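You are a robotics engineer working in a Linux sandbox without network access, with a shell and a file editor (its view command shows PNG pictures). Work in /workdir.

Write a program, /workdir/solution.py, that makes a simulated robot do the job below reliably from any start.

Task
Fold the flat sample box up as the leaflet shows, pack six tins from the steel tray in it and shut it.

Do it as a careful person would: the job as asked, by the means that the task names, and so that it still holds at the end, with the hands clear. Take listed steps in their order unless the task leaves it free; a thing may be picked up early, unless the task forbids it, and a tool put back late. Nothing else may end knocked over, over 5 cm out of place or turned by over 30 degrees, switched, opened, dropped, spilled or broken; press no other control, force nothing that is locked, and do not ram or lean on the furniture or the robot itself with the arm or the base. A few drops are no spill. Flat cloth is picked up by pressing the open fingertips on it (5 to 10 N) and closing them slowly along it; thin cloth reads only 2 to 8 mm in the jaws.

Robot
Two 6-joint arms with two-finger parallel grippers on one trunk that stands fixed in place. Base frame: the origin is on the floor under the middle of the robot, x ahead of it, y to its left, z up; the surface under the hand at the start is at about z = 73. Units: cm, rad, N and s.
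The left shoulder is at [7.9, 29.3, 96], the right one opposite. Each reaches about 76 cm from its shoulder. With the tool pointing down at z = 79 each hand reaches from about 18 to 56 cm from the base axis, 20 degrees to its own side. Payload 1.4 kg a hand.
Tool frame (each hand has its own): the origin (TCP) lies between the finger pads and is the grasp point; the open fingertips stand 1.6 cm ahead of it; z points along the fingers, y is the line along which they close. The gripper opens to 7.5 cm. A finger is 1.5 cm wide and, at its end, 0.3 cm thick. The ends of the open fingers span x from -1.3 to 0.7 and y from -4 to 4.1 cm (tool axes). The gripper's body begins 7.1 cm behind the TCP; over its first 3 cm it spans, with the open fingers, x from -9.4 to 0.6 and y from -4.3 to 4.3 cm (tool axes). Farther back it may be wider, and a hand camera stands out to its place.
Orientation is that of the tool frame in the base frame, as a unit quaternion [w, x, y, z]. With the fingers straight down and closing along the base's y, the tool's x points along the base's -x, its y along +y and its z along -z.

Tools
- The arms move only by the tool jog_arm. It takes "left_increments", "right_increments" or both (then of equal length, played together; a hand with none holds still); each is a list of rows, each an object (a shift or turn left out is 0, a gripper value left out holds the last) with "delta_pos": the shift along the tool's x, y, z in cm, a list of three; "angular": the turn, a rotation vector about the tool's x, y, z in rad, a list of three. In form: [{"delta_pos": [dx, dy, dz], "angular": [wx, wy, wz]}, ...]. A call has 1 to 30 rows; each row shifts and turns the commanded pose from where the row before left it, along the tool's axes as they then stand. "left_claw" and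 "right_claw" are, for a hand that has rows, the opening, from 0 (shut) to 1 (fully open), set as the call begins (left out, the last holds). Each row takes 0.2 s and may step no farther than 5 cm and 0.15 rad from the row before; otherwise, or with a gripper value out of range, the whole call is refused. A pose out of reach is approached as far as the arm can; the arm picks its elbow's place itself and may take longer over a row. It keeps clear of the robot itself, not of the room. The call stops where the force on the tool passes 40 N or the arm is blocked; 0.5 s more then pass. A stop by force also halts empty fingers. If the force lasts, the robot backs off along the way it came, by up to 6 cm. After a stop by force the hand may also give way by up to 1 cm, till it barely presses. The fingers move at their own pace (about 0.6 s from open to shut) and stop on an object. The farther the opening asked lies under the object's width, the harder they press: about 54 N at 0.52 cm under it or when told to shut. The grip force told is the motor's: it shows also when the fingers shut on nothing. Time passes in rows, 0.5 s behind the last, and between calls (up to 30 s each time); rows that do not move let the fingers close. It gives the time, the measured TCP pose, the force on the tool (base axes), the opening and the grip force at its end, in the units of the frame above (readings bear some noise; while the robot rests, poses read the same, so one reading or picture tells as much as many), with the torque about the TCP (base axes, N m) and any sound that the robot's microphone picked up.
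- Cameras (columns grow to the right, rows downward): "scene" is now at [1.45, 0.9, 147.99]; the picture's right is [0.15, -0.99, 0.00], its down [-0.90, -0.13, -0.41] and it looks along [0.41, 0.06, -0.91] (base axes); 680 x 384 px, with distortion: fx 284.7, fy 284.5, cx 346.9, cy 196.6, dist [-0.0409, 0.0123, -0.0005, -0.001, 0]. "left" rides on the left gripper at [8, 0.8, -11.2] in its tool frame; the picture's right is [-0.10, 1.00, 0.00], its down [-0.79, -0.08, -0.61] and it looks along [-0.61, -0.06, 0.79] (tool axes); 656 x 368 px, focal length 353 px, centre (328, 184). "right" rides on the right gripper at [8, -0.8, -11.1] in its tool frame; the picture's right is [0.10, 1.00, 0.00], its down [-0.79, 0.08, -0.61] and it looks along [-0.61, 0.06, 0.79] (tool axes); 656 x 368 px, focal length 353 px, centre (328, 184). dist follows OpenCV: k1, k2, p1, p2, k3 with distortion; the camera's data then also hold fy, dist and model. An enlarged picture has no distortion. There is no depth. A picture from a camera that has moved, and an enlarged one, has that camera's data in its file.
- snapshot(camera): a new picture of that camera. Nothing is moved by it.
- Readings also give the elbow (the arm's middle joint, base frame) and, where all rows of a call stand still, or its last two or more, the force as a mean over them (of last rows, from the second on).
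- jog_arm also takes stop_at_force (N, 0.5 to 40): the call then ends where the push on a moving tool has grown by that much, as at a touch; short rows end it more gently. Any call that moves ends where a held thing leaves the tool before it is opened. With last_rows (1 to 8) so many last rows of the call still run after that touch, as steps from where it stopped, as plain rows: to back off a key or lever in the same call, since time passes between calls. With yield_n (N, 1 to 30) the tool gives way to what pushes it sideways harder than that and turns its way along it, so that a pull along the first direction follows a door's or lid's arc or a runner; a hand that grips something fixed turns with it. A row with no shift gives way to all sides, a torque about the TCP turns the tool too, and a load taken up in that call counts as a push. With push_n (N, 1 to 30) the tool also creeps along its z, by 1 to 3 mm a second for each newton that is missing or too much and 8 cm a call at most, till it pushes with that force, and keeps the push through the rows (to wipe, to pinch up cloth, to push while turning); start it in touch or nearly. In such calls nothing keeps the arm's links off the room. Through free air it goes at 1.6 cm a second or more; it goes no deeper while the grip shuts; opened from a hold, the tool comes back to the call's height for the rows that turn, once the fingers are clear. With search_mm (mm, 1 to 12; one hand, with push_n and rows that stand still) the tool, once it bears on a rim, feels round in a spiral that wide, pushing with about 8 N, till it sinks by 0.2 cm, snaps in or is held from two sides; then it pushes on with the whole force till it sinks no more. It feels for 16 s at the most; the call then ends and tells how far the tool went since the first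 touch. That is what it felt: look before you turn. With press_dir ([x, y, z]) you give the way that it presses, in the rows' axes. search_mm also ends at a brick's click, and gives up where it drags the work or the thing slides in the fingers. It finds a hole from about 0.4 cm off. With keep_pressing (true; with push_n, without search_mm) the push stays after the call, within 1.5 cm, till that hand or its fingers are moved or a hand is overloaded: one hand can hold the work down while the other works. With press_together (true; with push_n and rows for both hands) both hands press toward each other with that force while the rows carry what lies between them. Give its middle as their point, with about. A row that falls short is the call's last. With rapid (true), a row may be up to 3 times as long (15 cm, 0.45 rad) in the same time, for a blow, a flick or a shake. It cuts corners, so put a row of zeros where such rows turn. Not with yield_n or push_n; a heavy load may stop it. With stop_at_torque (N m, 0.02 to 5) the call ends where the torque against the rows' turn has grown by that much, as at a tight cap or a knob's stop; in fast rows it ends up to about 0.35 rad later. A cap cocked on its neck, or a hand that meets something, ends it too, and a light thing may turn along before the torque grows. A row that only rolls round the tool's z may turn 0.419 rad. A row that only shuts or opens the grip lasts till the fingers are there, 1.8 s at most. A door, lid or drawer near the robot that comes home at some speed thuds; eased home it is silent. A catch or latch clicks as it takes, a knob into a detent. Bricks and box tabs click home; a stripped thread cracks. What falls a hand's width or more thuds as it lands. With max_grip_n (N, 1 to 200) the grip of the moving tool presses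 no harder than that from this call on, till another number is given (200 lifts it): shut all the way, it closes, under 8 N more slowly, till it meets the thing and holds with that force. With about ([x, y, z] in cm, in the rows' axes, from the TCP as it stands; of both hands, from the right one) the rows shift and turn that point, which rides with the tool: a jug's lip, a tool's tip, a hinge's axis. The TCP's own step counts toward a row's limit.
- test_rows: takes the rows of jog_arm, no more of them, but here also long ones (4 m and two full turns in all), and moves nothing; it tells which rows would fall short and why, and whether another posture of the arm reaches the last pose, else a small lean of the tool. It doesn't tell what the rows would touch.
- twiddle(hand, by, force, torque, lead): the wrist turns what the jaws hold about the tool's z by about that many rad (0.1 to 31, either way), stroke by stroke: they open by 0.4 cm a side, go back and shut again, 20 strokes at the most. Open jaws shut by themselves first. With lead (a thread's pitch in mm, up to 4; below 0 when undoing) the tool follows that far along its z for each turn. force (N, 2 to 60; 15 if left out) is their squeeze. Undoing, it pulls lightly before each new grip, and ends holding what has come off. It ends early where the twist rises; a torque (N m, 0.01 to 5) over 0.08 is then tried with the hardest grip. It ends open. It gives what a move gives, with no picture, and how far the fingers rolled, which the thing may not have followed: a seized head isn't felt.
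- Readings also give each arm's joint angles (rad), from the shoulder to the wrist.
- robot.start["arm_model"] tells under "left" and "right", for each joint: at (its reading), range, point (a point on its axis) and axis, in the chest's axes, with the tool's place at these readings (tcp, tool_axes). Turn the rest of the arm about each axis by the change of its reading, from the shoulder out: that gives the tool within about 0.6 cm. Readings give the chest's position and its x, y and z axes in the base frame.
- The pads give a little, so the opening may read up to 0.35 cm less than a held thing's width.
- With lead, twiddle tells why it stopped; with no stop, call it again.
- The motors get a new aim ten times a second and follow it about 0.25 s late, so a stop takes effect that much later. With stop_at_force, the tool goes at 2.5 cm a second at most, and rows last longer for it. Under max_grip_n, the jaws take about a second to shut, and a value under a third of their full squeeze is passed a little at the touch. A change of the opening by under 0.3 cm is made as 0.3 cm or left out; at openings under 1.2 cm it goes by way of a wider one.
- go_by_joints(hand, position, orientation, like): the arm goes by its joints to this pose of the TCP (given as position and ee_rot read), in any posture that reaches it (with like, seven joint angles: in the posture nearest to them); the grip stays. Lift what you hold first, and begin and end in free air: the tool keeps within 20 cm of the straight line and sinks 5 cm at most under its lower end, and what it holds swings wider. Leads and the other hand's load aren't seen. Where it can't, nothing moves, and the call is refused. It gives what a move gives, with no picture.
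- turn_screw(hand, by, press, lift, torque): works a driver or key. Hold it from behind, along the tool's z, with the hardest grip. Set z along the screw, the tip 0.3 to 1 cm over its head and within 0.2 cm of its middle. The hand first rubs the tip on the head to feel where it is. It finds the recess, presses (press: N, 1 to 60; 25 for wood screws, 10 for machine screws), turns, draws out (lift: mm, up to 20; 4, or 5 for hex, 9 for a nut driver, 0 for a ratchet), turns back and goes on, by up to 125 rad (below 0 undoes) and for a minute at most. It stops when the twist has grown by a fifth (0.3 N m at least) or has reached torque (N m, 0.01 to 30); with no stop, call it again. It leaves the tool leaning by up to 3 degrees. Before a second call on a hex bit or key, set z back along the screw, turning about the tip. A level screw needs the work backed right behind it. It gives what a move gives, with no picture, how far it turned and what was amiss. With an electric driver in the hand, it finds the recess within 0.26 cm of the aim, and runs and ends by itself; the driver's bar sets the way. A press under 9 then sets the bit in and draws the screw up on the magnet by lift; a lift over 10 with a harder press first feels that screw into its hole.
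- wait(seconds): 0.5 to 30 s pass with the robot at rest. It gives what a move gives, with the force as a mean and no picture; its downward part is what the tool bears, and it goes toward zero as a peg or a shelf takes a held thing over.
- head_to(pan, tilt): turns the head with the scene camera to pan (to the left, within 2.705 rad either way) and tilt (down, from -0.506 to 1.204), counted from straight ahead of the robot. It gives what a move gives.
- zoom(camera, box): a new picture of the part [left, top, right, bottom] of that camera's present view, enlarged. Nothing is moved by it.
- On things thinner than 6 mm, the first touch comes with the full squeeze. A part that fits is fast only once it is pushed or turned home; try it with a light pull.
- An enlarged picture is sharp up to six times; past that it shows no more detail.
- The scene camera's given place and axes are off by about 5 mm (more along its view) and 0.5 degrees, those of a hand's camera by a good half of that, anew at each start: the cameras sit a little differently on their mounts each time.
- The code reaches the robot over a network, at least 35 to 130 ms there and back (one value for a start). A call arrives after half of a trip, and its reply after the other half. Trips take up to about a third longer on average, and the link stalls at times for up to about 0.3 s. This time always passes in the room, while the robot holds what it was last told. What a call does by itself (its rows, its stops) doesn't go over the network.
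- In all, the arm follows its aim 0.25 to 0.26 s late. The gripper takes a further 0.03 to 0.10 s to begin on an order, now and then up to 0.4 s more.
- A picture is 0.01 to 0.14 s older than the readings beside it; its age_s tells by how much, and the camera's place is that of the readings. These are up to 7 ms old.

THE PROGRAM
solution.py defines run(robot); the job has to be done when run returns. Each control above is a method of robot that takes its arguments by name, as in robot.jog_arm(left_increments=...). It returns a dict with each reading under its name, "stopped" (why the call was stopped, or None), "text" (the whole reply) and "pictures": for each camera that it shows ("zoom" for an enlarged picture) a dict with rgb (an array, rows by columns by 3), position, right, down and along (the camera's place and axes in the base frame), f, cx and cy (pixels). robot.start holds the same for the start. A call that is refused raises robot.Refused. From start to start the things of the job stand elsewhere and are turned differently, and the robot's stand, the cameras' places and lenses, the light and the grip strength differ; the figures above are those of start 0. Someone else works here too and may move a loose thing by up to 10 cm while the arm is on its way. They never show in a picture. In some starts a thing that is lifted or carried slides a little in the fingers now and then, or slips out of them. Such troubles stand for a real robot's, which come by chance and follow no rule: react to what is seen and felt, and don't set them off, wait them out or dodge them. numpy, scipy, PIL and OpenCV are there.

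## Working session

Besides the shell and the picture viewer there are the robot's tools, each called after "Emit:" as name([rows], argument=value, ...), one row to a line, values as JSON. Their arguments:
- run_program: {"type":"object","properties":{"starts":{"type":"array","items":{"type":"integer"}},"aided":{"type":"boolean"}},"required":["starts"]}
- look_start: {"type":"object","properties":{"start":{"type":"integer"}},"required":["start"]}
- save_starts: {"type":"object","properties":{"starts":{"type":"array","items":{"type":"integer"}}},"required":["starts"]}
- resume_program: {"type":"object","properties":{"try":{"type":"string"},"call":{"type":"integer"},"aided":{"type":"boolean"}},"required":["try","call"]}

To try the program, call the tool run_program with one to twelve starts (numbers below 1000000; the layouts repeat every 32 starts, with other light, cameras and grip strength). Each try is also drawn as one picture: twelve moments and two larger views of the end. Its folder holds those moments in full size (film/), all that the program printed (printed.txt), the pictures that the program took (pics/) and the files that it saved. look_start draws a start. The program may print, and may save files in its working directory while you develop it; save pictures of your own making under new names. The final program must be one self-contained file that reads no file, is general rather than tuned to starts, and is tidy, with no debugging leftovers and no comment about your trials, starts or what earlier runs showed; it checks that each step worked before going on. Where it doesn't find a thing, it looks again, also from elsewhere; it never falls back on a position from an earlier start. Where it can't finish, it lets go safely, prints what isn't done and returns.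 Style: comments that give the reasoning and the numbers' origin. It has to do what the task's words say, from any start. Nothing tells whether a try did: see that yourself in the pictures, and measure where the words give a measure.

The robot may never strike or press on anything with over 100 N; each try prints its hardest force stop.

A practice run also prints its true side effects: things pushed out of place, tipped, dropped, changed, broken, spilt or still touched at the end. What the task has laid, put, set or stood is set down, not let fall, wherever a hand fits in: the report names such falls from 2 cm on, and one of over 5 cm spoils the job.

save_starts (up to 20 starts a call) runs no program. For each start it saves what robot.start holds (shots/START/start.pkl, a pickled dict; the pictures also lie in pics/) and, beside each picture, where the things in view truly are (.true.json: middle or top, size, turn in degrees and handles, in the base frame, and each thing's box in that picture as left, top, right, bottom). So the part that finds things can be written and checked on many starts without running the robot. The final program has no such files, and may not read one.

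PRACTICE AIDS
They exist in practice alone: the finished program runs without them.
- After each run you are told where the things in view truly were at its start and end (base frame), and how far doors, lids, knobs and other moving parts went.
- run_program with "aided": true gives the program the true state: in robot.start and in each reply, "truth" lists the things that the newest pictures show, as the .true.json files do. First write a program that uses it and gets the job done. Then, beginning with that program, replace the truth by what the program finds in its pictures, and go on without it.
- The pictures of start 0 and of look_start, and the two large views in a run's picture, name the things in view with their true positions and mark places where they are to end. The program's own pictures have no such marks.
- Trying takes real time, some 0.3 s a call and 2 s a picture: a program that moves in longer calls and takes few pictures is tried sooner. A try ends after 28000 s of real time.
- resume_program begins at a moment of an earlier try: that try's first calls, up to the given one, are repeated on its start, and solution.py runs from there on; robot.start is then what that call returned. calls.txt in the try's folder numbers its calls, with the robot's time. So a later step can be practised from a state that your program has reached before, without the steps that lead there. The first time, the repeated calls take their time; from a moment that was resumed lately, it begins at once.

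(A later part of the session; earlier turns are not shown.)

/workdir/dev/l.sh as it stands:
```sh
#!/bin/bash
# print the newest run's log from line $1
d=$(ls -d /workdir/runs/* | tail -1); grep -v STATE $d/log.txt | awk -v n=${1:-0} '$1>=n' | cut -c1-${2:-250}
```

```bash
cd /workdir; cat dev/src/f_rig.py; cat dev/lab.py dev/e10.py dev/e14.py
```

```text
# ---------------------------------------------------------------- moving and looking
class Trouble(Exception):
    """A step did not go as it should."""


def shifted(pose, by):
    return frame(pose[:3, :3], pose[:3, 3] + by)


def between(a, b, share):
    turn = rot(share * rotvec(a[:3, :3].T @ b[:3, :3]))
    return frame(a[:3, :3] @ turn, a[:3, 3] + share * (b[:3, 3] - a[:3, 3]))


def gap_between(a, b):
    """Distance and angle between two poses."""
    return np.linalg.norm(b[:3, 3] - a[:3, 3]), np.linalg.norm(rotvec(a[:3, :3].T @ b[:3, :3]))


def read_pose(reply, hand):
    return frame(Rotation.from_quat(np.roll(reply[hand + "_ee_rot"], -1)).as_matrix(), reply[hand + "_position"])


STIFFNESS = np.array([300.0, 380.0, 290.0, 13.0, 11.0, 12.0])  # N m per rad
GIVE = 0.01  # cm per N that pads and gears give, unseen by the readings
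OTHER = {"left": "right", "right": "left"}
# Where the hands wait: high, and out of the head camera's way.
PARKED = {"left": frame(axes(-Z, [-1, -0.3, 0]), [30, 38, 99]), "right": frame(axes(-Z, -X), [32, -46, 99])}


class Rig:
    """The robot's calls in terms of true poses, and the world model kept up with them."""

    def __init__(self, robot):
        self.robot, self.world = robot, World()
        self.last = robot.start
        self.world.note_readings(self.last)
        self.aim = {hand: read_pose(self.last, hand) for hand in HANDS}  # as commanded
        self.room = Room(0, {})
        self.held = {}  # the true poses of hands that hold the box

    def call(self, name, **arguments):
        reply = getattr(self.robot, name)(**arguments)
        if "left_position" in reply:
            self.last = reply
            self.world.note_readings(reply)
        return reply

    def command(self, hand, pose, push=None, at=None):
        """What to command for the tool to be at this pose while it pushes with a force at a point."""
        if push is None:
            return self.world.reading_for(hand, pose)
        reading = self.world.reading_for(hand, shifted(pose, GIVE * push))
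        q = arm_angles(hand, reading)[0]
        unloaded, points, joint_axes = arm_chain(hand, q)
        at = apply(pose, TIP * Z) if at is None else at
        torque = np.sum(joint_axes * np.cross(at - points, push), 1) / 100
        return arm_chain(hand, q + torque / STIFFNESS)[0] @ inverse(unloaded) @ reading

    def play(self, paths, speed, **options):
        """Run through commanded poses, both hands in step, at about speed cm/s."""
        paths = {hand: [self.aim[hand], *path] for hand, path in paths.items()}
        legs = max(map(len, paths.values())) - 1
        rows = {hand: [path[0]] for hand, path in paths.items()}
        for leg in range(legs):
            ends = {hand: (path[min(leg, len(path) - 1)], path[min(leg + 1, len(path) - 1)]) for hand, path in paths.items()}
            shift, turn = np.max([gap_between(*pair) for pair in ends.values()], 0)
            count = int(max(1, np.ceil(max(shift, 8 * turn) / (0.2 * speed)), np.ceil(max(shift / 4.5, turn / 0.14))))
            for hand, pair in ends.items():
                rows[hand] += [between(*pair, (k + 1) / count) for k in range(count)]
        total = max(map(len, rows.values())) - 1
        for first in range(0, total, 30):
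            steps = {hand + "_increments": [{"delta_pos": d[:3, 3].tolist(), "angular": rotvec(d[:3, :3]).tolist()}
                                            for d in (inverse(a) @ b for a, b in zip(poses[first:first + 30], poses[first + 1:]))]
                     for hand, poses in rows.items()}
            reply = self.call("jog_arm", **steps, **options)
            cut_short = reply["stopped"] or "out of reach" in reply["text"]
            for hand in rows:
                self.aim[hand] = read_pose(reply, hand) if cut_short else rows[hand][min(first + 30, total)]
            if cut_short:
                raise Trouble(reply["stopped"] or "a pose was out of reach")
        return reply

    def move(self, hand, poses, speed=10, opening=None, grip=None, push=None):
        options = {} if opening is None else {hand + "_claw": float(np.clip(opening / OPEN, 0, 1))}
        if grip is not None:
            options["max_grip_n"] = grip
        return self.play({hand: [self.command(hand, pose, push) for pose in np.reshape(poses, (-1, 4, 4))]}, speed, **options)

    def set_jaws(self, hand, opening, grip=None, rows=3):
        options = {hand + "_claw": float(np.clip(opening / OPEN, 0, 1)), **({} if grip is None else {"max_grip_n": grip})}
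        return self.play({hand: [self.aim[hand]] * rows}, 10, **options)

    def force(self, hand):
        return np.array(self.last[hand + "_wrist_force"])

    def bear_down(self, hand, pose, at, force, split=None):
        """Press on something level, by feel. Gives the pose at which the tool just bears.

        With split (a level direction and a distance), both open fingertips are
        to bear: the hand is rocked till the load lies that far from between them.
        """
        _, points, joint_axes = arm_chain(hand, arm_angles(hand, pose)[0])
        levers = np.cross(joint_axes, at - points)
        stiffness = np.linalg.inv(levers.T @ (levers / STIFFNESS[:, None]) / 100 + GIVE * np.eye(3))[2, 2]
        # The tips must stick before the joints are commanded to take a load, or they would stray.
        for sink in 3 / stiffness + np.arange(8) * max(0.2, 5 / stiffness):
            self.move(hand, shifted(pose, -sink * Z), speed=3)
            if self.force(hand)[2] > 6:
                break
        else:
            raise Trouble("nothing to press on")
        sink, rock = sink - (self.force(hand)[2] - 1) / stiffness, 0.0
        axis = np.cross(split[0], Z) if split else X
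        for _ in range(7):
            seated = shifted(turn_about(at, rock * axis) @ pose, -sink * Z)
            self.play({hand: [self.command(hand, seated, -force * Z, at)]}, 4)
            felt = self.force(hand)[2] - 1
            off = 100 * (self.last[hand + "_moment"] @ axis) / max(felt, 8) - split[1] if split else 0.0
            # Beyond the table's edge the second tip never bears; 2.4 degrees put it well below the card.
            turn = 0.0 if -1.5 < off < 0.8 else np.clip(rock + rad(np.clip(0.6 * off, -1.2, 1.2)), -0.07, 0.042) - rock
            if abs(felt - force) < 4 and abs(turn) < 0.003:
                break
            sink += np.clip((force - felt) / stiffness, -0.4, 0.4) - 0.25 * OPEN * min(turn, 0)
            rock += turn
        return seated

    def steer(self, targets, speed=7, push=None, **options):
        """A step to true poses under a load that changes slowly, as that of a yielding crease does.

        Each joint is commanded as far beyond its goal as it last trailed its command.
        """
        paths = {}
        for hand, pose in targets.items():
            trail = arm_angles(hand, self.aim[hand])[0] - arm_angles(hand, read_pose(self.last, hand))[0]
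            reading = self.command(hand, pose, (push or {}).get(hand))
            q = arm_angles(hand, reading)[0]
            paths[hand] = [arm_chain(hand, q + trail)[0] @ inverse(arm_chain(hand, q)[0]) @ reading]
        return self.play(paths, speed, **options)

    def here(self, hand):
        """The true pose at which the tool is meant to rest."""
        return self.world.pose_for(hand, self.aim[hand])

    def balls(self, hand):
        return arm_balls(hand, self.world.tool(hand), self.world.true_joints(hand), self.world.opening[hand])

    def route(self, hand, goal, opening):
        """A clear way through free air: straight in the joints, if need be from and to higher up."""
        start, other = self.here(hand), self.balls(OTHER[hand])
        stage = Stage(max(opening, self.world.opening[hand]), self.world.frames())

        def raised(pose, height):
            """Higher up, and drawn in toward the shoulder as far as the reach demands."""
            inward = unit((arm_base(hand) - pose[:3, 3]) * [1, 1, 0])
            options = (shifted(pose, height * (Z + share * inward)) for share in (0, 0.3, 0.7, -0.4))
            return next((p for p in options if arm_angles(hand, p)[1] > 0.06), pose)

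        ways = [[]] + [[raised(start, a), raised(goal, b)] for a, b in ((0, 6), (6, 0), (6, 6), (12, 6), (6, 12), (12, 12), (20, 20))]
        ways += [[raised(start, a), PARKED[hand], raised(goal, a)] for a in (6, 14)]
        # An end that is a little tight must not rule out every way.
        ends = self.room.spare(hand, np.array([[start], [goal]]), [stage], other)
        for way in ways:
            q = arm_angles(hand, np.array([start, *way, goal]))[0]
            steps = [a + t * (b - a) for a, b in zip(q, q[1:]) for t in np.linspace(0, 1, 2 + int(np.abs(b - a).max() / 0.07))[1:]]
            poses = np.array([arm_chain(hand, step)[0] for step in steps[:-1]] + [goal])
            if self.room.spare(hand, poses[:, None], [stage], other).min() >= min(0.3, ends.min() - 0.15):
                return poses
        return None

    def travel(self, hand, goal, opening=None):
        opening = self.world.opening[hand] if opening is None else opening
        poses = self.route(hand, goal, opening)
        if poses is None and gap_between(self.here(OTHER[hand]), PARKED[OTHER[hand]])[0] > 3 and OTHER[hand] not in self.held:
            self.travel(OTHER[hand], PARKED[OTHER[hand]])
            poses = self.route(hand, goal, opening)
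        if poses is None:
            raise Trouble(f"no clear way for the {hand} hand")
        self.move(hand, [*poses[:-1][1::2], poses[-1]], speed=22, opening=opening)
        # In free air the tool follows within 0.5 cm; more means that a stop has changed the robot's command.
        shift, turn = gap_between(self.aim[hand], read_pose(self.last, hand))
        if shift > 0.7 or turn > 0.03:
            self.aim[hand] = read_pose(self.last, hand)
            self.move(hand, goal)

    def snap(self, camera):
        return self.world.view(camera, self.call("snapshot", camera=camera)["pictures"][camera])

import pickle
np.set_printoptions(precision=2,suppress=True,linewidth=250)
SHORT={'right side':'near','left side':'far','right front ear':'near front ear','right back ear':'near back ear','left front ear':'far front ear','left back ear':'far back ear','front wall':'front','wall top':'rim','inner wall':'inner','back wall':'back','lid':'lid','lid flap':'flap','right lid wing':'near wing','left lid wing':'far wing'}
LOG=open('log.txt','w');REC=[];NC=[0]
def log(*a): print(NC[0],*a,file=LOG,flush=True)
def ff(v,n=1): return ','.join('%.*f'%(n,x) for x in np.ravel(v))
def truth_of(r):
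    tr=r.get('truth',[]);ang={SHORT.get(t['name'][16:],t['name']):t['now'] for t in tr if 'now' in t}
    t=[t for t in tr if t['name']=='flat sample box']
    return ang,(frame(rot([0,0,rad(t[0]['yaw']+180)]),[*t[0]['centre'][:2],73]) if t else None)
_call=Rig.call;_play=Rig.play
def call(s,name,**kw):
    r=_call(s,name,**kw);NC[0]+=1
    if 'truth' in r and 'pictures' in r and r['pictures']:
        s.tang,B=truth_of(r)
        if B is not None: s.tbox=B
    ex=[l for l in r['text'].split('\n') if l and not l.startswith(('left_','right_','chest','head','t:')) and 'allow a turn' not in l and 'so far' not in l]
    if ex and (name in('jog_arm','go_by_joints') or 'sound' in r['text'] or 'click' in r['text']): log('TEXT',ex)
    return r
def play(s,paths,speed,**kw):
    try: return _play(s,paths,speed,**kw)
    finally:
        REC.append(({h:s.aim[h] for h in HANDS},{k:v for k,v in s.last.items() if k not in('pictures','truth','text')}))
        for h in paths: show(s,h)
def show(s,h):
    r=s.last;B=s.world.box();T=inverse(B)@s.world.tool(h);R=B[:3,:3]
    log(h[0],'tip',ff(apply(T,TIP*Z)),'z',ff(T[:3,2],2),'e',ff((read_pose(r,h)[:3,3]-s.aim[h][:3,3])@R),'F',ff(np.array(r[h+'_wrist_force'])@R,0),'M',ff(np.array(r[h+'_moment'])@R,2),'w',r[h+'_grip_width'],round(r[h+'_gripper_force']))
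Rig.call=call;Rig.play=play
def yaw_of(B): return deg(np.arctan2(B[1,0],B[0,0]))
def tell(s,tag,good=None):
    w=s.world;a=w.angles();t=getattr(s,'tang',{})
    log('LOOK',tag,good,'' if good is None else '%d/%d'%(len(w.found),len(w.expected)),'box',ff(w.x[SLOT['box']]),'true',ff([*s.tbox[:2,3],yaw_of(s.tbox)]) if hasattr(s,'tbox') else '',{k:(round(float(a[k])),t.get(k)) for k in a if abs(a[k])>1.5 or abs(t.get(k,0))>1.5})
def cheat(s,spread=2):
    for k,v in s.tang.items():
        if k in CREASES and abs(v-s.world.angles()[k])>0.7: s.world.assume(k,v,spread)
def see(s,cam,tag='',shift=0,fit=True):
    v=s.snap(cam)
    if hasattr(s,'tang'): cheat(s)
    if shift: s.world.put_box(s.tbox if hasattr(s,'tbox') and gap_between(s.tbox,s.world.box())[0]>1 else s.world.box(),shift+.3,3*shift+1)
    tell(s,tag,s.world.update([v]) if fit else None);return v
def save(s):
    pickle.dump(REC,open('rec.pkl','wb'));pickle.dump(SNAP,open('snap.pkl','wb'))
SNAP={}
def mark(s,tag=''):
    SNAP[NC[0]]=dict(x=s.world.x.copy(),cov=s.world.cov.copy(),aim=dict(s.aim),held=dict(s.held),edge=s.room.edge,tbox=s.tbox);log('MARK',tag)
def resume(robot):
    s=Hands(robot);d=RESUME;s.world.x=np.array(d['x']);s.world.cov=np.array(d['cov']);s.aim={h:np.array(T) for h,T in d['aim'].items()};s.held={h:np.array(T) for h,T in (d['held'] or {}).items()};s.room=Room(d['edge'],THINGS);s.tbox=np.array(d['tbox']);NC[0]=d['n'];return s
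Hands.check=lambda s,h,d=0.3:see(s,h,'check',d)
PEEK=[lambda k:k==99]
def _peek(s,h,k):
    if PEEK[0](k):
        s.snap(h);log('PEEK',ff([*s.tbox[:2,3],yaw_of(s.tbox)]),{k:v for k,v in s.tang.items() if abs(v)>1.5})
Hands.peek=_peek
def begin(robot,edge):
    s=Hands(robot);s.room=Room(edge,THINGS);s.play({h:[s.command(h,PARKED[h])] for h in HANDS},20);s.call('head_to',pan=-0.2,tilt=1.1)
    v=s.snap('scene');pose,score=find_blank(v,s.world.camera(v));s.world.put_box(pose,0.7,3)
    tell(s,'start %.2f'%score,s.world.update([v]));return s
def calibrate(s,h):
    B=s.world.box();k=SIGN[h];n=0
    for p,z,x in (([0,-8*k,14],[0.1,0.3*(k-1),-1],-X),([0,-4*k,12],[0,0.3*k,-1],-Y),([2,-4*k,12],[0.4,0.3*(k-1),-1],Y),([0,12,12],[0.6,-0.6,-1],X),([-6,12,12],[0.2,-0.6,-1],-Y)):
        T=B@frame(axes(z,x),p)
        if arm_angles(h,T)[1]>0.05 and n<3: s.travel(h,T);see(s,h,'cal');n+=1
    log('offsets',ff(s.world.x[SLOT[h+'_offset']]))
def run(robot):
    S=[]
    try: main(robot,S)
    finally:
        if S: save(S[0])
def rect(c,yaw,a,b): return [np.array(c)+rot(Z*rad(yaw))[:2,:2]@[i*a,j*b] for i,j in((1,1),(-1,1),(-1,-1),(1,-1))]
THINGS={'tray':Slab(rect([43,11.9],65,12,8),73,75.7),'leaflet':Slab(rect([68,-22],0,7,19),73,100)}
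def crease(s,name,L,goal,top,places):
    for i in range(7):
        rest=s.world.angles()[name]+(s.world.angles()['inner'] if name=='rim' else 0)
        if rest>=goal: break
        p=s.arrange(lambda box:s.plan_pinch(box,name,L,top,places))
        log('PLAN',name,p and (p.hand,p.along,p.flip,p.skew,round(p.back,1),ff(p.states,0)))
        clear(s,OTHER[p.hand]);s.pinch(p,L);see(s,p.hand,'free',0.5)
    mark(s,name)
def say(name,e,place): log('PLAN',name,e.hand,'%.1f'%e.merit,ff(e.poses[1][:3,2],2),ff(e.poses[1][:3,0],2),ff(e.poses[-1][:3,2],2),'hold',ff(place[:3,3]),ff(place[:3,2],2))
def clear(s,h):
    if gap_between(s.here(h),PARKED[h])[0]>3: s.travel(h,PARKED[h])
def ears(s,names,top=165):
  for name in names:
    for _ in range(3):
        if s.world.angles()[name]>70: break
        e,place=s.arrange(lambda box:s.plan_ear(box,name,top));h=e.hand;say(name,e,place)
        if OTHER[h] in s.held and gap_between(s.place,place)[0]>0.1: s.unhold(OTHER[h])
        if h in s.held: s.unhold(h)
        if OTHER[h] not in s.held: clear(s,h);s.hold(OTHER[h],place,18);s.place=place
        s.turn(e)
        see(s,h,'free',0.3)
  for h in list(s.held): s.unhold(h)
  mark(s,'ears')
def scoop(s):
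    e,place=s.arrange(s.plan_scoop);h=e.hand;say('scoop',e,place)
    clear(s,h);s.hold(OTHER[h],place,22)
    poses=s.push(e);s.move(h,[*poses[-2:],shifted(poses[-1],3*Z+s.world.box()[:3,1])]);see(s,h,'free',0.3);s.unhold(OTHER[h]);mark(s,'scooped')
def bend(s):
    e=s.arrange(lambda box:s.plan_bend(box,112));h=e.hand;say('bend',e,np.eye(4))
    clear(s,OTHER[h]);s.turn(e);see(s,h,'free',1.0);mark(s,'bent')
def roll(s):
    e,place=s.arrange(s.plan_roll);h=e.hand;say('roll',e,place)
    clear(s,h);s.hold(OTHER[h],place,22);mark(s,'held')
    poses=s.push(e);mark(s,'rolled');s.squeeze_front(h,*poses[-2:]);see(s,h,'free',0.5);mark(s,'locked')
def main(robot,S):
    s=resume(robot);S.append(s);PEEK[0]=lambda k:k in(99,)
    crease(s,'rim',5.34,15,98,(2.7,-2.7))
    PEEK[0]=lambda k:True
    scoop(s);bend(s);roll(s)
    s.travel('left',PARKED['left']);clear(s,'right');see(s,'scene','free');mark(s,'end')
```

```bash
cd /workdir; sed -n 1,260p dev/src/h_skills.py
```

```text
# ---------------------------------------------------------------- ways of handling card
YIELD, SET = 14.0, 0.6  # a crease keeps this share of what it was bent beyond so many degrees
TIN_GRIP = np.array([-0.25, 0, 0.9])  # where a tin's axis crosses the pads
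TIN_OPEN, TIN_LOOSE = 6.4, 5.2  # the opening to take a tin, and to let it go among others


def rest_after(angle):
    return SET * max(angle - YIELD, 0)


def points_on(*panels):
    """Places for a fingertip on flat panels, 1.5 cm or more from their edges."""
    grid = np.mgrid[-7.5:8:2.5, -29.8:18:2.5].reshape(2, -1).T
    points = np.vstack([grid[NET[name].outside(grid) < -1.5] for name in panels])
    return np.column_stack([points, np.full(len(points), CARD)])


def front_shape(front, bend):
    """The creases' angles for a bend at the front wall's top: its first crease takes most of it, up to a right angle."""
    inner = max(min(0.35 * bend, 21), bend - 92)
    return {"front": front, "rim": bend - inner, "inner": inner}


def jaw_turn(out, lean, flip, skew):
    """Tool axes with the jaws closing across a crease; a positive lean points the fingers outward."""
    z = np.sin(rad(lean)) * out - np.cos(rad(lean)) * Z
    y = flip * (np.cos(rad(lean)) * out + np.sin(rad(lean)) * Z)
    return np.column_stack([np.cross(y, z), y, z]) @ rot(Y * rad(skew))


def pinch_states(rest, length, top):
    """One fold of a panel in the jaws: the anchor's distance from the crease, and (lean, opening, angle)s.

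    The inner fingertip is pressed on the parent panel, the outer pad takes the
    panel's edge. Under 28 degrees the edge sticks to the pad and leaning the hand
    lifts it. Above that it slides, so shutting lays the panel against the pad,
    and from there the outer fingertip can roll it down toward the anchor.
    """
    reach, height = length * np.cos(rad(rest)), length * np.sin(rad(rest))
    back = min(OPEN - reach - (0.4 if rest < 4 else 0.6), length + 0.9)
    first = -2.3 if rest < 4 else 2.0  # a flat edge needs the outer tip down on the table
    states = [(first, back + reach, rest)]
    if rest < 28:
        for lean in np.linspace(first, 30 if rest < 4 else 42, 5)[1:]:
            slope = np.arcsin(min((height + 0.1 + back * np.sin(rad(lean))) / length, 0.85))
            states.append((lean, back * np.cos(rad(lean)) + length * np.cos(slope), lean + deg(slope)))
            if states[-1][2] > top:
                break
        return back, states
    # The jaws are quicker than the arm, so they never shut while the hand leans: that would ram the outer tip down.
    lean = np.clip(top - 90, first, 40 if back > 4.3 else 30)
    states += [(first, back + 0.5, 86), (lean, back + 0.5, 86 + 0.6 * lean), (lean, back * np.cos(rad(lean)) + CARD / 2, lean + 90)]
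    if back > 4.3 and top > lean + 94:
        top = min(top, deg(np.arccos(max((0.1 - back) / length, -1))))
        for angle in np.linspace(lean + 90, top, 2 + int((top - lean - 90) / 14))[1:]:
            across, up = rolled_tip(back, lean, angle)
            states.append((deg(np.arctan2(up, across)), np.hypot(up, across), angle))
    return back, states


def rolled_tip(back, lean, angle):
    """Where the outer fingertip is, seen from the anchor, when it has rolled the panel on from lying on the leaning pad."""
    lever = back * np.sin(rad(lean))
    return (back + lever * np.cos(rad(angle)) + CARD / 2 * np.sin(rad(angle)),
            lever * np.sin(rad(angle)) - CARD / 2 * (1 + np.cos(rad(angle))))


class Pinch:
    """The plan of one such fold."""

    def __init__(self, world, name, back, states, hand, along, flip, skew):
        self.world, self.name, self.back, self.states = world, name, back, states
        self.hand, self.along, self.flip, self.skew = hand, along, flip, skew

    def anchor(self, box):
        panel = NET[self.name]
        return apply(box, panel.pivot + self.along * np.abs(panel.axis) - self.back * panel.outward + CARD / 2 * Z)

    def pose(self, box, lean, opening, lift=0.0):
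        turn = jaw_turn(box[:3, :3] @ NET[self.name].outward, lean, self.flip, self.skew)
        corner = 0.05 - 0.65 * np.sign(self.skew)
        return frame(turn, self.anchor(box) + lift * Z - turn @ [corner, -self.flip * opening / 2, TIP])


class Push:
    """The plan of a push: the tool's poses and the push's directions in the box frame."""

    def __init__(self, merit, hand, poses, stages, normals):
        self.merit, self.hand, self.poses, self.stages, self.normals = merit, hand, poses, stages, normals


class Hands(Rig):
    def choose(self, hand, poses, stages, cost, other=None, batch=250):
        """The best candidate by its cost and its room to spare: (merit, index), or None."""
        q, room = arm_angles(hand, poses)
        cost = cost + 0.15 * np.abs(q[:, 0] - self.world.joints[hand]).max(1)
        order = [k for k in np.argsort(cost) if room[k].min() > 0.05]
        best = None
        for first in range(0, len(order), batch):
            some = np.array(order[first:first + batch])
            if best and best[0] > 1 - cost[some[0]] - 0.3:
                break
            spare = self.room.spare(hand, poses[some], stages, other)
            merit = np.where(spare > 0, np.minimum(spare, 1) - cost[some], -np.inf)
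            if np.isfinite(merit.max()):
                best = max(best or (-np.inf,), (merit.max(), some[merit.argmax()]))
        return best

    def folded(self, box, **changes):
        return panel_frames({**self.world.angles(), **changes}, box)

    def plan_pinch(self, box, name, length, top, places):
        pair = ("rim", "inner") if name == "rim" else (name,)
        angles = self.world.angles()
        rest = sum(angles[part] for part in pair)
        back, states = pinch_states(rest, length, top)
        touched = ("table", NET[name].parent, *(other for other in NET if CARRIED[name][list(NET).index(other)]))
        keys = [(states[0][0], OPEN, rest, length + 1.5), (states[0][0], OPEN, rest, 0)] + [(*state, 0) for state in states[-3:]]
        stages = [Stage(opening, self.folded(box, **{part: angle / len(pair) for part in pair}), touched)
                  for _, opening, angle, _ in keys]
        best = None
        for hand in HANDS:
            plans = [Pinch(self.world, name, back, states, hand, along, flip, skew)
                     for along in places for flip in (1, -1) for skew in (0, 12, -12, 25, -25)]
            plans = [plan for plan in plans if plan.anchor(box)[0] > self.room.edge + 1.5]
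            if plans:
                poses = np.array([[plan.pose(box, lean, opening, lift) for lean, opening, _, lift in keys] for plan in plans])
                cost = np.array([abs(plan.skew) / (12 if rest < 4 else 30) + 0.03 * abs(plan.along - places[0]) for plan in plans])
                found = self.choose(hand, poses, stages, cost)
                if found and (best is None or found[0] > best[0]):
                    best = found[0], plans[found[1]]

    def pinch(self, plan, length, press=False):
        hand, (first, width, rest) = plan.hand, plan.states[0]
        claw = hand + "_claw"
        hover = length * np.sin(rad(rest)) + 1.5
        self.travel(hand, plan.pose(self.world.box(), first, OPEN, hover), OPEN)
        self.check(hand)
        box = self.world.box()
        anchor, start = plan.anchor(box), plan.pose(box, first, OPEN)
        # The anchor holds by friction, about half of its load; a flat edge needs the most squeeze.
        force, squeeze = (26, 16) if rest < 4 else (28, 8) if rest < 28 else (22, 12)
        self.move(hand, [shifted(start, hover * Z), shifted(start, 0.6 * Z)], speed=7)
        inward = -box[:3, :3] @ NET[plan.name].outward
        found = self.bear_down(hand, start, anchor, force, (inward, 2.0) if rest < 4 else None) @ inverse(start)

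        def pressing(lean, opening, load, beside=0.0):
            return self.command(hand, found @ plan.pose(box, lean, opening), -load * Z, anchor - beside * inward)

        if rest < 28:
            # The first touch passes the limit by some 5 N, which would drag the anchor.
            self.set_jaws(hand, width - 1.2, squeeze if rest < 4 else 5)
            self.play({hand: [pressing(lean, opening, force) for lean, opening, _ in plan.states[1:]]}, 8,
                      **{claw: (plan.states[-1][1] - 2.5) / OPEN}, max_grip_n=squeeze)
        else:
            lean, opening, _ = plan.states[2]
            self.play({hand: [pressing(first, opening, force)] * 2}, 7, **{claw: opening / OPEN}, max_grip_n=squeeze)
            self.play({hand: [pressing(share * lean, opening, force) for share in (0.4, 0.7, 1)]}, 7)
            for lean, opening, angle in plan.states[3:]:
                self.play({hand: [pressing(lean, opening, 24 if angle < 135 else 28, 0.5)] * 2}, 6,
                          **{claw: (opening - 0.12) / OPEN}, max_grip_n=20)
                self.peek(hand, 98)
            # From 138 degrees a side's ears wedge on the card; the outer tip alone presses it on to about 150.
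            for angle, tilt, load in ((150, 20, 20), (158, 12, 26), (166, 4, 30)) if press else ():
                across, up = rolled_tip(plan.back, 40, angle)
                pose, goal = found @ plan.pose(box, tilt, opening), apply(found, anchor - across * inward + up * Z)
                pose = shifted(pose, goal - apply(pose, [0, plan.flip * opening / 2, TIP]))
                self.play({hand: [self.command(hand, pose, load * (0.15 * inward - Z), goal)] * 2}, 5)
        self.peek(hand, 99)
        # The jaws ease off before the anchor lets go, or the springing panel would drag the card along.
        # They are quicker than the arm, so opening all the way at once would ram the lower tip down.
        lean, eased = 30 if press else plan.states[-1][0], min(self.world.opening[hand] + 1.2, OPEN)
        self.play({hand: [pressing(lean - 4, eased, 8)]}, 25, **{claw: eased / OPEN})
        self.play({hand: [pressing(min(lean, 20), OPEN, 5), pressing(4, OPEN, 4), pressing(4, OPEN, 0),
                          self.command(hand, plan.pose(box, 4, OPEN, length + 1.5))]}, 14, **{claw: 1.0})
        return plan.states[-1][2]

    def plan_hold(self, box, hand, points, stages, other):
        """At which of these points (box frame) this hand can press, near the floor's middle and clear of the other hand's work."""
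        away = np.linalg.norm(points[:, :2] * [2, 1], axis=1)
        points = apply(box, points)
        points, away = (a[points[:, 0] > self.room.edge + 2.5] for a in (points, away))
        turns = leanings((0, 15, 30, 42), 12, 8)
        tips = finger_edges(0)
        lowest = tips[(turns[:, 2] @ tips.T).argmin(1)]
        turns, lowest = turns[lowest[:, 2] > 1.5], lowest[lowest[:, 2] > 1.5]
        down = frames_of(turns, points[:, None] - np.einsum("cij,cj->ci", turns, lowest)).reshape(-1, 4, 4)
        cost = np.arccos(-down[:, 2, 2].clip(-1, 1)) + 0.04 * np.repeat(away, len(turns))
        poses = np.repeat(down[:, None], len(stages) + 1, 1)
        poses[:, 0, 2, 3] += 3
        lying = [name for name in NET if all(stage.frames[name][2, 2] > 0.999 for stage in stages)]
        found = self.choose(hand, poses, [Stage(0, stage.frames, ("table", "tin", *lying)) for stage in stages[:1] + stages], cost, other)
        return found and (found[0], inverse(box) @ down[found[1]])

    def hold(self, hand, place, force):
        """Press the card on the table with shut fingers, at a pose given in the box frame."""
        self.travel(hand, shifted(self.world.box() @ place, 3 * Z), 0)
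        self.check(hand)
        pose = self.world.box() @ place
        self.move(hand, shifted(pose, 0.5 * Z), speed=7)
        self.held[hand] = self.bear_down(hand, pose, apply(pose, TIP * Z), force)

    def unhold(self, hand):
        self.move(hand, [self.held[hand], shifted(self.held.pop(hand), 3 * Z)], speed=8)

    def following(self, box, name, point, shapes, turns, openings, sides=(1, -1), touched=(), care=0.03):
        """Fingertips come down beside a panel and follow its outer face through some shapes.

        Turns holds, for each candidate, the tool's orientation in each shape. Gives
        the candidates' poses, the stages, the pushes' directions, and a cost for
        meeting the panel with the finger's side rather than its tip.
        """
        frames = [self.folded(box, **shape) for shape in shapes]
        turns = np.broadcast_to(turns, (len(turns), len(shapes), 3, 3))
        poses, up = (np.stack(column, 1) for column in
                        zip(*(touching(turns[:, k], at[name], name, point, -1, openings[k], sides) for k, at in enumerate(frames))))
        normals = [at[name][:3, 2] for at in frames]
        poses = np.concatenate([poses[:, :1], poses], 1)
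        poses[:, :2, :3, 3] -= 1.2 * unit(normals[0] * [1, 1, 0])
        lowest = (poses[:, 1, 2, :3] @ finger_edges(openings[0]).T).min(1) + poses[:, 1, 2, 3] - TABLE_Z
        poses[:, :2, 2, 3] += np.maximum(0.35 - lowest, 0)[:, None] + [2, 0]
        poses[:, 0, :3, 3] -= 3.5 * poses[:, 0, :3, 2]
        cost = (care * up).sum(1) + np.maximum(0.35 - lowest, 0)
        stages = [Stage(opening, at, (name, *touched)) for opening, at in zip(openings, frames)]
        stages[0].touched += ("table",)
        return poses, [Stage(openings[0], frames[0]), *stages], [normals[0], *normals], cost

    def best_push(self, box, hand, poses, stages, normals, cost):
        found = self.choose(hand, poses, stages, cost)
        return found and Push(found[0], hand, inverse(box) @ poses[found[1]], stages, np.array(normals) @ box[:3, :3])

    def with_holder(self, box, pushes, points, stays=None):
        """The best of these pushes for which the other hand can hold the card: (push, the holder's pose)."""
        best = None
        for push in sorted(filter(None, pushes), key=lambda push: -push.merit)[:3]:
            stages = push.stages[:stays]
            sweep = np.array([arm_balls(push.hand, pose, arm_angles(push.hand, pose)[0], stage.opening)
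                              for pose, stage in zip(box @ push.poses, stages)])
            some = stages[:1] + stages[::-2][::-1]
            found = self.plan_hold(box, OTHER[push.hand], points, some, sweep)
            if found and (best is None or found[0] + push.merit > best[0]):
                best = found[0] + push.merit, (push, found[1])

    def gripping(self, box, name, way, points, shapes, opening, touched=()):
        """A hand comes from a direction (of the flat net), takes a panel by its faces and leads it through shapes.

        Points gives the grip's place for each of the hand's two ways round. The
        first shape is the present one, the last but one is passed on the way
        back, and in the last the jaws let go. Gives the best plan for each hand.
        """
        options = [(flip, skew) for flip in (1, -1) for skew in (0, 12, -12, 24, -24)]
        grips = np.array([frame(axes(-way, flip * np.cross(Z, way)) @ rot(Y * rad(skew)), [*points[flip], CARD / 2])
                          for flip, skew in options])
        frames = [self.folded(box, **shape) for shape in shapes[:1] + shapes + shapes[-1:]]
        poses = np.stack([at[name] @ grips for at in frames], 1)
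        poses[:, :2, :3, :3] = poses[:, 2:3, :3, :3]
```

```bash
cd /workdir; sed -n 261,480p dev/src/h_skills.py
```

```text
        for k in (0, -1):
            poses[:, k, :3, 3] += 4.2 * frames[k][name][:3, :3] @ way
        stages = [Stage(width, at, (name, NET[name].parent, *touched))
                  for width, at in zip([opening] * 2 + [CARD] * (len(shapes) - 2) + [2.0] * 2, frames)]
        cost = np.array([abs(skew) / 30 + opening / 7 for _, skew in options])
        return [self.best_push(box, hand, poses, stages, [Z] * len(stages), cost) for hand in HANDS]

    def turn(self, plan):
        hand = plan.hand
        self.travel(hand, self.world.box() @ plan.poses[0], plan.stages[0].opening)
        self.check(hand)
        poses = self.world.box() @ plan.poses
        self.move(hand, poses[:2], speed=7)
        self.move(hand, [between(poses[1], poses[2], share) for share in (0.25, 0.5, 0.75, 1, 1)], opening=0, grip=30)
        self.peek(hand, 30)
        self.move(hand, poses[3:-3], speed=8)
        self.peek(hand, 32)
        self.move(hand, poses[-3:-1], speed=10)
        self.set_jaws(hand, plan.stages[-1].opening, rows=2)
        self.move(hand, poses[-1], speed=10)

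    def plan_ear(self, box, name, top):
        """One hand takes an ear from above and turns it about its crease, while the other holds the card.

        A folded side is soft: a mere push on an ear leans it in by 14 degrees, and the
        ear's corner then jams on the card below. The grip keeps the side as it stands.
        To spare the wrist's roll, the open jaws may come down turned ahead of the ear.
        """
        angles, side = self.world.angles(), NET[name].parent
        signs, after = np.sign(NET[name].outline[0]), rest_after(top) - 8
        # With the fingers' slanted edges toward the crease, the grip lies farther out on the ear.
        points = {flip: signs * (13.5, EAR_V + 3.6 + 0.9 * flip * signs.prod()) for flip in (1, -1)}
        plans = []
        for lead in (0, 18, 36):
            shapes = [{}] + [{side: min(angles[side], 84), name: angle} for angle in np.linspace(angles[name] + lead, top, 7)]
            shapes += [{side: 86, name: (top + after) / 2}, {side: 86, name: after}]
            plans += self.gripping(box, name, signs[0] * X, points, shapes, 2.6 + lead / 18)
        return self.with_holder(box, plans, points_on("inner", "front", "lid", "back", "floor"))

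    def plan_bend(self, box, top):
        """One hand takes the inner wall and bends it over, while the table bears the foot of the leaning front wall."""
        angles = self.world.angles()
        front, rest = angles["front"], angles["rim"] + angles["inner"]
        low, after = min(front, 32), rest_after(top - YIELD)
        course = list(zip(np.linspace(front, low, 6), np.linspace(rest, top, 6))) + [(low + 4, (top + after) / 2), (front - 4, after)]
        plans = self.gripping(box, "inner", Y, dict.fromkeys((1, -1), (0, 16.8)), [{}] + [front_shape(*step) for step in course], 3.0)
        return max(filter(None, plans), key=lambda plan: plan.merit, default=None)

    def plan_scoop(self, box):
        """Shut fingers go under the inner wall's lifted edge and push the front wall upright by it.

        The front crease has the longest lever, so it yields while the others only spring by 30 degrees.
        """
        angles = self.world.angles()
        front, rest = angles["front"], angles["rim"] + angles["inner"]
        rising = [(angle, rest + 27) for angle in np.linspace(front + 8, 88, 5)]
        shapes = [{}] + [front_shape(*step) for step in rising + [(66, rest + 12), (40, rest - 4)]]
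        options = [(first, last, flip, skew) for first in (-35, -45) for last in (-25, -35, -45) for flip in (1, -1) for skew in (0, 12, -12, 22, -22)]
        turns = np.array([[jaw_turn(box[:3, 1], first + share * (last - first), flip, skew) for share in (0, 0, 0.25, 0.5, 0.75, 1, 1, 1)]
                          for first, last, flip, skew in options])
        poses, stages, normals, cost = self.following(box, "inner", (0, 16.7), shapes, turns, [0] * len(shapes), touched=("rim", "front"))
        cost += np.array([abs(skew) / 70 for *_, skew in options])
        return self.with_holder(box, [self.best_push(box, hand, poses, stages, normals[:-2], cost) for hand in HANDS], points_on("floor"))

    def plan_roll(self, box):
        """Open jaws go astride the front wall: one finger takes the inner wall over the ears and down, the other backs the wall."""
        # The front wall's angle, the bend at its top, the share left of the first lean, and the opening.
        course = [(64, 66, 1, 4.4), (75, 78, 1, 4.4), (80, 92, 0.9, 4.2), (85, 110, 0.65, 3.7), (88, 130, 0.3, 3.2), (90, 150, 0, 2.4)]
        shapes = [{}] + [front_shape(*step[:2]) for step in course]
        square = dict.fromkeys(("near", "far", "near front ear", "far front ear"), 90)
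        for shape in shapes[-4:]:  # by then the wall's top has pressed the ears down
            shape.update(square)
        options = [(first, last, skew) for first in (-42, -32) for last in (0, -7) for skew in (0, 12, -12, 22, -22)]
        cost = np.array([abs(first + 42) / 40 + abs(last) / 15 + abs(skew) / 70 for first, last, skew in options])
        done = self.folded(box, **front_shape(90, 180), **square)
        touched = ("front", "rim", "inner", "near front ear", "far front ear")
        pushes = []
        for flip in (1, -1):
            turns = np.array([[jaw_turn(box[:3, 1], last + step[2] * (first - last), flip, skew) for step in course[:1] + course]
                              for first, last, skew in options])
            poses, stages, normals, _ = self.following(box, "inner", (0, 15.9), shapes, turns, [step[3] for step in course[:1] + course], (-flip,), touched)
            shut = frames_of(turns[:, -1], apply(box, [0, 7.3, 1.4]) - TIP * turns[:, -1, :, 2])
            drawn = frames_of(turns[:, -1], shut[:, :3, 3] - 6 * turns[:, -1, :, 2])
            poses = np.concatenate([poses, shut[:, None], drawn[:, None]], 1)
            pushes += [self.best_push(box, hand, poses, stages + [Stage(1, done, touched), Stage(3, done, touched)], normals, cost) for hand in HANDS]
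        return self.with_holder(box, pushes, points_on("floor"))

    def plan_lift(self, box, tins):
        """One hand lifts the flat lid by its standing flap, so that a finger can get under it afterwards."""
        flap = self.world.angles()["flap"]
        shapes = [{}] + [{"back": back, "lid": min(back, 11), "flap": flap - min(back, 9)} for back in (0, 8, 18, 29, 40, 26)]
        plans = self.gripping(box, "flap", -Y, dict.fromkeys((1, -1), (0, -30.3)), shapes + [{"back": 13}], 3.0)
        return self.with_holder(box, plans, tins)

    def plan_close(self, box, tins, course, stays):
        """Shut fingers push the lid's outer face through a course of the back wall's and the lid's angles."""
        shapes = [{}] + [{"back": back, "lid": lid} for back, lid in course]
        shares = np.interp([0] + [back + lid for back, lid in course], (100, 170), (0, 1))
        options = [(first, last, flip, skew) for first in (45, 35) for last in (0, 15, 30) for flip in (1, -1) for skew in (0, 15, -15, 30, -30)]
        turns = np.array([[jaw_turn(box[:3, 1], first + share * (last - first), flip, skew) for share in shares]
                          for first, last, flip, skew in options])
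        poses, stages, normals, cost = self.following(box, "lid", (0, -24.5), shapes, turns, [0] * len(shapes), touched=("flap",), care=0.01)
        cost += np.array([abs(skew) / 70 + (45 - first) / 30 + last / 100 for first, last, _, skew in options])
        pushes = [self.best_push(box, hand, poses, stages, normals, cost) for hand in HANDS]
        return self.with_holder(box, pushes, tins, stays)

    def push(self, push, alone=None):
        """Run a push up to its last pose under load. The other hand holds the card, if need be only till the step alone."""
        hand = push.hand
        self.travel(hand, self.world.box() @ push.poses[0], push.stages[0].opening)
        self.check(hand)
        box = self.world.box()
        poses, normals = box @ push.poses, push.normals @ box[:3, :3].T
        self.move(hand, poses[:2], speed=7)
        for k in range(2, len(normals)):
            if k == alone:
                self.unhold(OTHER[hand])
                self.travel(OTHER[hand], PARKED[OTHER[hand]])
            for _ in range(2):
                self.steer({hand: poses[k]}, **{hand + "_claw": push.stages[k].opening / OPEN}, max_grip_n=30)
                lag = (apply(poses[k], TIP * Z) - apply(self.world.tool(hand), TIP * Z)) @ normals[k]
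                if lag < (0.35 if k == len(normals) - 1 else 0.8):
                    break
            self.peek(hand, k)
        return poses

    def squeeze_front(self, hand, shut, drawn):
        """From the end of the roll, shut the jaws on the double wall so that its tabs go home."""
        self.unhold(OTHER[hand])
        self.peek(hand, 21)
        self.move(hand, [shut] * 6, speed=5, opening=0, grip=50)
        self.peek(hand, 22)
        self.set_jaws(hand, 3)
        self.peek(hand, 23)
        self.move(hand, drawn, speed=8)

    def plan_tin(self, box, tin, spot):
        """A hand takes a tin by its sides and sets it on a spot of the floor: (hand, pick, place), tilted alike at both."""
        frames, best = self.folded(box), None
        yaws = np.arange(0, 360, 10)
        for hand in HANDS:
            for tilt in (0, 15, -15, 30, -30, 42, -42):
                turns = np.array([jaw_turn(rot(Z * rad(yaw)) @ X, 0, 1, tilt) for yaw in yaws])
                ends = []
                for middle, opening, rise in ((tin, TIN_OPEN, 3.2), (apply(box, [*spot, CARD + TIN_HEIGHT / 2]), TIN_LOOSE, 6.2)):
                    down = frames_of(turns, middle + (0.3 + abs(tilt) / 200) * Z - turns @ TIN_GRIP)
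                    poses = np.stack([frame(p=height * Z) @ down for height in (rise, rise / 2, 0)], 1)
                    found = self.choose(hand, poses, [Stage(opening, frames, ("table", "floor"))] * 3, np.zeros(len(yaws)))
                    ends.append(found and (found[0], down[found[1]]))
                if all(ends) and (best is None or ends[0][0] + ends[1][0] - abs(tilt) / 80 > best[0]):
                    best = ends[0][0] + ends[1][0] - abs(tilt) / 80, (hand, ends[0][1], inverse(box) @ ends[1][1])

    def take_tin(self, hand, pick):
        self.move(hand, [shifted(pick, 3.2 * Z), pick], speed=7)
        self.set_jaws(hand, 0, 40, rows=4)
        self.move(hand, shifted(pick, 6.2 * Z), speed=12)

    def set_tin(self, hand, place):
        self.move(hand, [shifted(place, 6.2 * Z), shifted(place, 1.5 * Z)], speed=8)
        self.move(hand, shifted(place, -0.15 * Z), speed=5)
        self.set_jaws(hand, TIN_LOOSE, rows=2)
        self.move(hand, shifted(place, 6.2 * Z), speed=12)

    def plan_slide(self, box, goal):
        """A hand takes a standing side by its faces and slides the box to the goal."""
        angles, best = self.world.angles(), None
        course = [between(box, goal, share) for share in np.linspace(0, 1, 7)]
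        if not all(self.room.has_room_for(self.folded(at), 0.3) for at in course[1:]):
            return None
        frames = self.folded(np.eye(4))
        for name in [name for name in ("near", "far") if angles[name] > 45]:
            out, normal = frames[name][:3, :3] @ NET[name].outward, frames[name][:3, 2]
            options = [(along, flip, skew) for along in (0, 3, -3) for flip in (1, -1) for skew in (0, 20, -20, 35, -35)]
            grips = np.array([frame(axes(-out, flip * Y) @ rot(Y * rad(skew)),
                                    apply(frames[name], NET[name].pivot + 3.6 * NET[name].outward + along * Y))
                              for along, flip, skew in options])
            drawn = grips.copy()
            drawn[:, :3, 3] += 4.5 * out
            poses = np.stack([box @ drawn, *(at @ grips for at in course), goal @ drawn], 1)
            stages = [Stage(3.5, self.folded(at), (name,)) for at in (box, *course, goal)]
            for hand in HANDS:
                found = self.choose(hand, poses, stages, np.array([abs(skew) / 50 + abs(along) / 20 for along, _, skew in options]))
                if found and (best is None or found[0] > best[0]):
                    best = found[0], (hand, grips[found[1]], drawn[found[1]])

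    def slide(self, hand, grip, drawn, goal):
        self.travel(hand, self.world.box() @ drawn, 3.5)
        self.check(hand)
        box = self.world.box()
        if OTHER[hand] not in self.held:
            self.travel(OTHER[hand], PARKED[OTHER[hand]])
        self.move(hand, [box @ drawn, box @ grip], speed=7)
        self.set_jaws(hand, 0, 25, rows=5)
        self.move(hand, [between(box, goal, share) @ grip for share in np.linspace(0, 1, 7)[1:]], speed=7)
        self.set_jaws(hand, 3.5)
        self.move(hand, goal @ drawn, speed=8)
        self.world.put_box(goal, 1.0, 5)

    def arrange(self, planner, best=(40, -22.5, 6)):
        """A plan for a step. Where the box lies badly for it, it is first slid to the nearest better place."""
        for _ in range(4):
            box = self.world.box()
            plan = planner(box)
            if plan:
                return plan
            for goal in self.room.places(best):
                if self.room.has_room_for(self.folded(goal), 0.5) and planner(goal):
                    way = self.plan_slide(box, goal)
                    if way:
                        self.slide(*way, goal)
                        self.check(way[0], 1.0)
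                        break
            else:
                break
        raise Trouble("the hands can't reach the box for this")
```

```bash
cd /workdir; ls runs/041_start10 runs/041_start10/film | head -50; tail -n 30 runs/041_start10/log.txt | cut -c1-330; cat dev/plan7.py; cat dev/g.sh; cat dev/res.py
```

```text
runs/041_start10:
calls.txt
film
film.png
log.txt
pics
printed.txt
rec.pkl
snap.pkl
solution.py

runs/041_start10/film:
00_323s.png
01_341s.png
02_363s.png
03_403s.png
04_426s.png
05_452s.png
06_477s.png
07_505s.png
08_533s.png
09_593s.png
10_608s.png
11_608s.png
410 l tip -0.0,15.4,9.8 z 0.37,-0.62,-0.69 e 0.1,0.2,-0.0 F 0,-1,2 M 0.12,-0.02,-0.03 w 4.45 0
411 LOOK check True 63/67 box 38.7,-25.3,-0.0,0.0,0.0,3.4 true 39.4,-25.5,3.0 {'front': (38, 37.4), 'rim': (43, 42.5), 'inner': (8, 7.6), 'far': (81, 80.6), 'far front ear': (78, None), 'far back ear': (77, 76.4), 'near': (78, 78.1), 'near front ear': (82, None), 'near back ear': (82, 82.1)}
412 l tip 0.0,15.4,4.9 z 0.37,-0.62,-0.69 e 0.0,0.2,0.0 F -1,2,3 M 0.07,-0.00,0.06 w 4.45 0
413 l tip 0.0,10.1,5.9 z 0.38,-0.62,-0.69 e 0.1,0.3,0.0 F -5,7,2 M -0.00,-0.02,-0.06 w 4.42 0
414 PEEK 39.4,-25.5,3.0 {'rim': 49.4, 'inner': 7.9, 'front': 64.9, 'near back ear': 82.1, 'far back ear': 76.4, 'near front ear': 82.6, 'far front ear': 83.1}
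415 l tip 0.0,8.0,5.5 z 0.37,-0.62,-0.69 e 0.1,0.1,0.2 F -2,5,3 M -0.03,-0.02,-0.09 w 4.42 0
416 PEEK 39.4,-25.5,3.0 {'rim': 55.7, 'inner': 8.7, 'front': 79.3, 'near front ear': 88.2, 'near back ear': 82.1, 'far back ear': 76.4, 'far front ear': 87.0}
417 l tip -0.1,6.8,5.2 z 0.37,-0.59,-0.72 e 0.2,-0.1,0.7 F -2,6,4 M -0.08,-0.03,-0.05 w 4.13 0
418 PEEK 39.4,-25.5,3.0 {'rim': 57.3, 'inner': 10.0, 'front': 88.5, 'near front ear': 101.6, 'near back ear': 82.1, 'far back ear': 76.4, 'far front ear': 98.9}
419 l tip -0.1,6.2,4.6 z 0.37,-0.47,-0.80 e 0.2,-0.5,1.4 F -5,14,16 M -0.23,0.13,-0.09 w 3.74 0
420 l tip -0.0,6.2,4.3 z 0.37,-0.47,-0.80 e 0.2,-0.8,1.8 F -4,11,22 M -0.10,0.17,-0.13 w 3.78 2
421 PEEK 39.4,-25.5,3.0 {'rim': 55.7, 'inner': 34.2, 'front': 91.7, 'near front ear': 107.8, 'near back ear': 82.1, 'far back ear': 76.4, 'far front ear': 103.2}
422 l tip -0.1,6.3,4.1 z 0.37,-0.29,-0.88 e 0.2,-1.0,2.5 F -4,9,28 M -0.28,0.25,-0.11 w 3.23 4
423 PEEK 39.4,-25.5,3.0 {'rim': 49.0, 'inner': 49.8, 'front': 91.4, 'near front ear': 106.3, 'near back ear': 82.1, 'far back ear': 76.4, 'far front ear': 101.8}
424 l tip 0.1,7.1,2.9 z 0.40,-0.09,-0.91 e 0.3,-0.7,2.6 F -1,3,13 M -0.30,0.03,-0.00 w 2.5 2
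425 PEEK 39.4,-25.5,3.0 {'inner': 76.3, 'front': 88.3, 'rim': 83.3, 'near front ear': 89.4, 'near back ear': 82.1, 'far front ear': 89.4, 'far back ear': 76.4}
425 MARK rolled
426 r tip 0.5,-4.6,3.4 z 0.23,0.12,-0.97 e -0.3,-0.1,-0.0 F 2,0,-2 M -0.00,-0.07,-0.01 w 0.0 17
427 PEEK 39.4,-25.3,3.0 {'inner': 75.0, 'front': 88.5, 'rim': 86.4, 'near front ear': 89.5, 'far front ear': 89.5, 'near back ear': 82.1, 'far back ear': 76.4}
428 l tip -0.1,7.6,1.3 z 0.38,-0.11,-0.92 e -0.1,0.3,-0.1 F -3,4,-1 M 0.06,-0.07,-0.03 w 0.86 55
429 PEEK 39.2,-25.3,3.0 {'front': 89.8, 'inner': 107.0, 'rim': 73.3, 'near front ear': 89.6, 'near back ear': 82.0, 'far front ear': 89.6, 'far back ear': 76.2}
430 l tip -0.2,7.6,1.2 z 0.38,-0.11,-0.92 e -0.1,0.4,-0.3 F 3,-7,-1 M 0.10,-0.05,-0.01 w 3.04 0
431 PEEK 39.1,-25.1,3.0 {'front': 89.7, 'inner': 105.9, 'rim': 72.9, 'near front ear': 89.6, 'far front ear': 89.6, 'far back ear': 76.2, 'near back ear': 82.0}
432 l tip -2.3,8.1,6.7 z 0.38,-0.12,-0.92 e -0.1,0.1,-0.2 F 4,-9,-1 M -0.02,-0.01,-0.05 w 3.04 0
433 LOOK free True 16/24 box 38.5,-25.2,-0.0,-0.0,0.0,3.3 true 39.1,-25.1,3.0 {'front': (90, 89.7), 'rim': (73, 72.9), 'inner': (106, 105.9), 'far': (81, None), 'far front ear': (90, 89.6), 'far back ear': (77, 76.2), 'near': (78, None), 'near front ear': (90, 89.6), 'near back ear': (82, 82.0)}
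433 MARK locked
434 l tip -4.4,63.8,24.2 z -0.00,0.00,-1.00 e 0.5,0.2,-0.2 F 5,2,2 M 0.03,-0.02,0.03 w 3.04 0
435 r tip -8.1,-20.4,24.4 z -0.00,0.01,-1.00 e -0.3,-0.1,-0.0 F 0,0,-2 M 0.02,-0.04,-0.02 w 0.0 17
436 LOOK free True 127/134 box 38.2,-25.0,-0.0,0.0,-0.0,4.4 true 39.1,-25.1,3.0 {'front': (90, None), 'rim': (73, None), 'inner': (106, None), 'far': (81, None), 'far front ear': (90, None), 'far back ear': (77, 76.2), 'near': (88, 88.5), 'near front ear': (90, None), 'near back ear': (82, 82.0)}
436 MARK end
from plan6 import *
put(**{'near wing':94,'far wing':94,'far':88});put(flap=98,back=0)
T=[[41.4,8.4],[51.5,12.2],[37.7,18.5],[48.3,5.3],[44.6,15.3],[34.5,11.6]]
SP=[(5.3,-3.7),(0,-3.7),(-5.3,-3.7),(5.3,1.7),(-5.3,1.7),(0,1.7)]
def tray(c,yaw):
    R=rot(Z*rad(yaw))[:2,:2];c=np.array(c);o={'tray':Slab(rect(c,yaw,12,8),73,73.4)}
    for k,(dx,dy,a,b) in enumerate(((11.8,0,.2,8),(-11.8,0,.2,8),(0,7.8,12,.2),(0,-7.8,12,.2))): o['rim%d'%k]=Slab(rect(c+R@[dx,dy],yaw,a,b),73,74.2)
    return o
for x,y,yaw in ((39,-25,3),(40,-18,3),(40,-12,0),(36,-10,-15)):
    B=frame(rot(Z*rad(yaw)),[x,y,73]);s.room.packed=[];print(x,y);put(back=0)
    for k in range(6):
        s.room.things={**tray([43,11.9],-25),'leaflet':THINGS['leaflet'],**{j:Drum(np.r_[T[j],74.5]) for j in range(k+1,6)}}
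        t=time.time();p=s.plan_tin(B,np.r_[T[k],74.5],SP[k]);print('  ',k,p and (p[0],ff(p[1][:3,2],1),ff(p[1][:3,1],1),ff(p[2][:3,2],1),ff(p[2][:3,1],1)),round(time.time()-t,1));s.room.packed.append(np.r_[SP[k],1.4])
    tops=np.array(s.room.packed)+1.1*Z
    print('  lift',d(s.plan_lift(B,tops)));put(back=15)
    for st in (7,8,9):
      p=s.plan_close(B,tops,[(30,10),(50,10),(70,10),(88,12),(90,30),(90,45),(90,60),(90,75),(90,90)],st);print('  close',st,d(p),p and ff(p[1][:3,2],1))
#!/bin/bash
/workdir/dev/l.sh ${1:-0} 400 | grep -E "PLAN|PEEK|free|TEXT|MARK|NOTE${2:+|$2}" | sed "s/ front ear/F/g;s/ back ear/B/g;s/'//g;s/: /=/g;s/, / /g" | cut -c1-250
# python3 dev/res.py run call -> dev/resume.py
import pickle,sys,glob,numpy as np
d=pickle.load(open(glob.glob('/workdir/runs/%s*/snap.pkl'%sys.argv[1])[0],'rb'))[int(sys.argv[2])]
c=lambda v:v.tolist() if isinstance(v,np.ndarray) else {k:c(x) for k,x in v.items()} if isinstance(v,dict) else list(v) if isinstance(v,set) else v
d=c(d);d['n']=int(sys.argv[2])
open('/workdir/dev/resume.py','w').write('RESUME=%r\n'%d)
```

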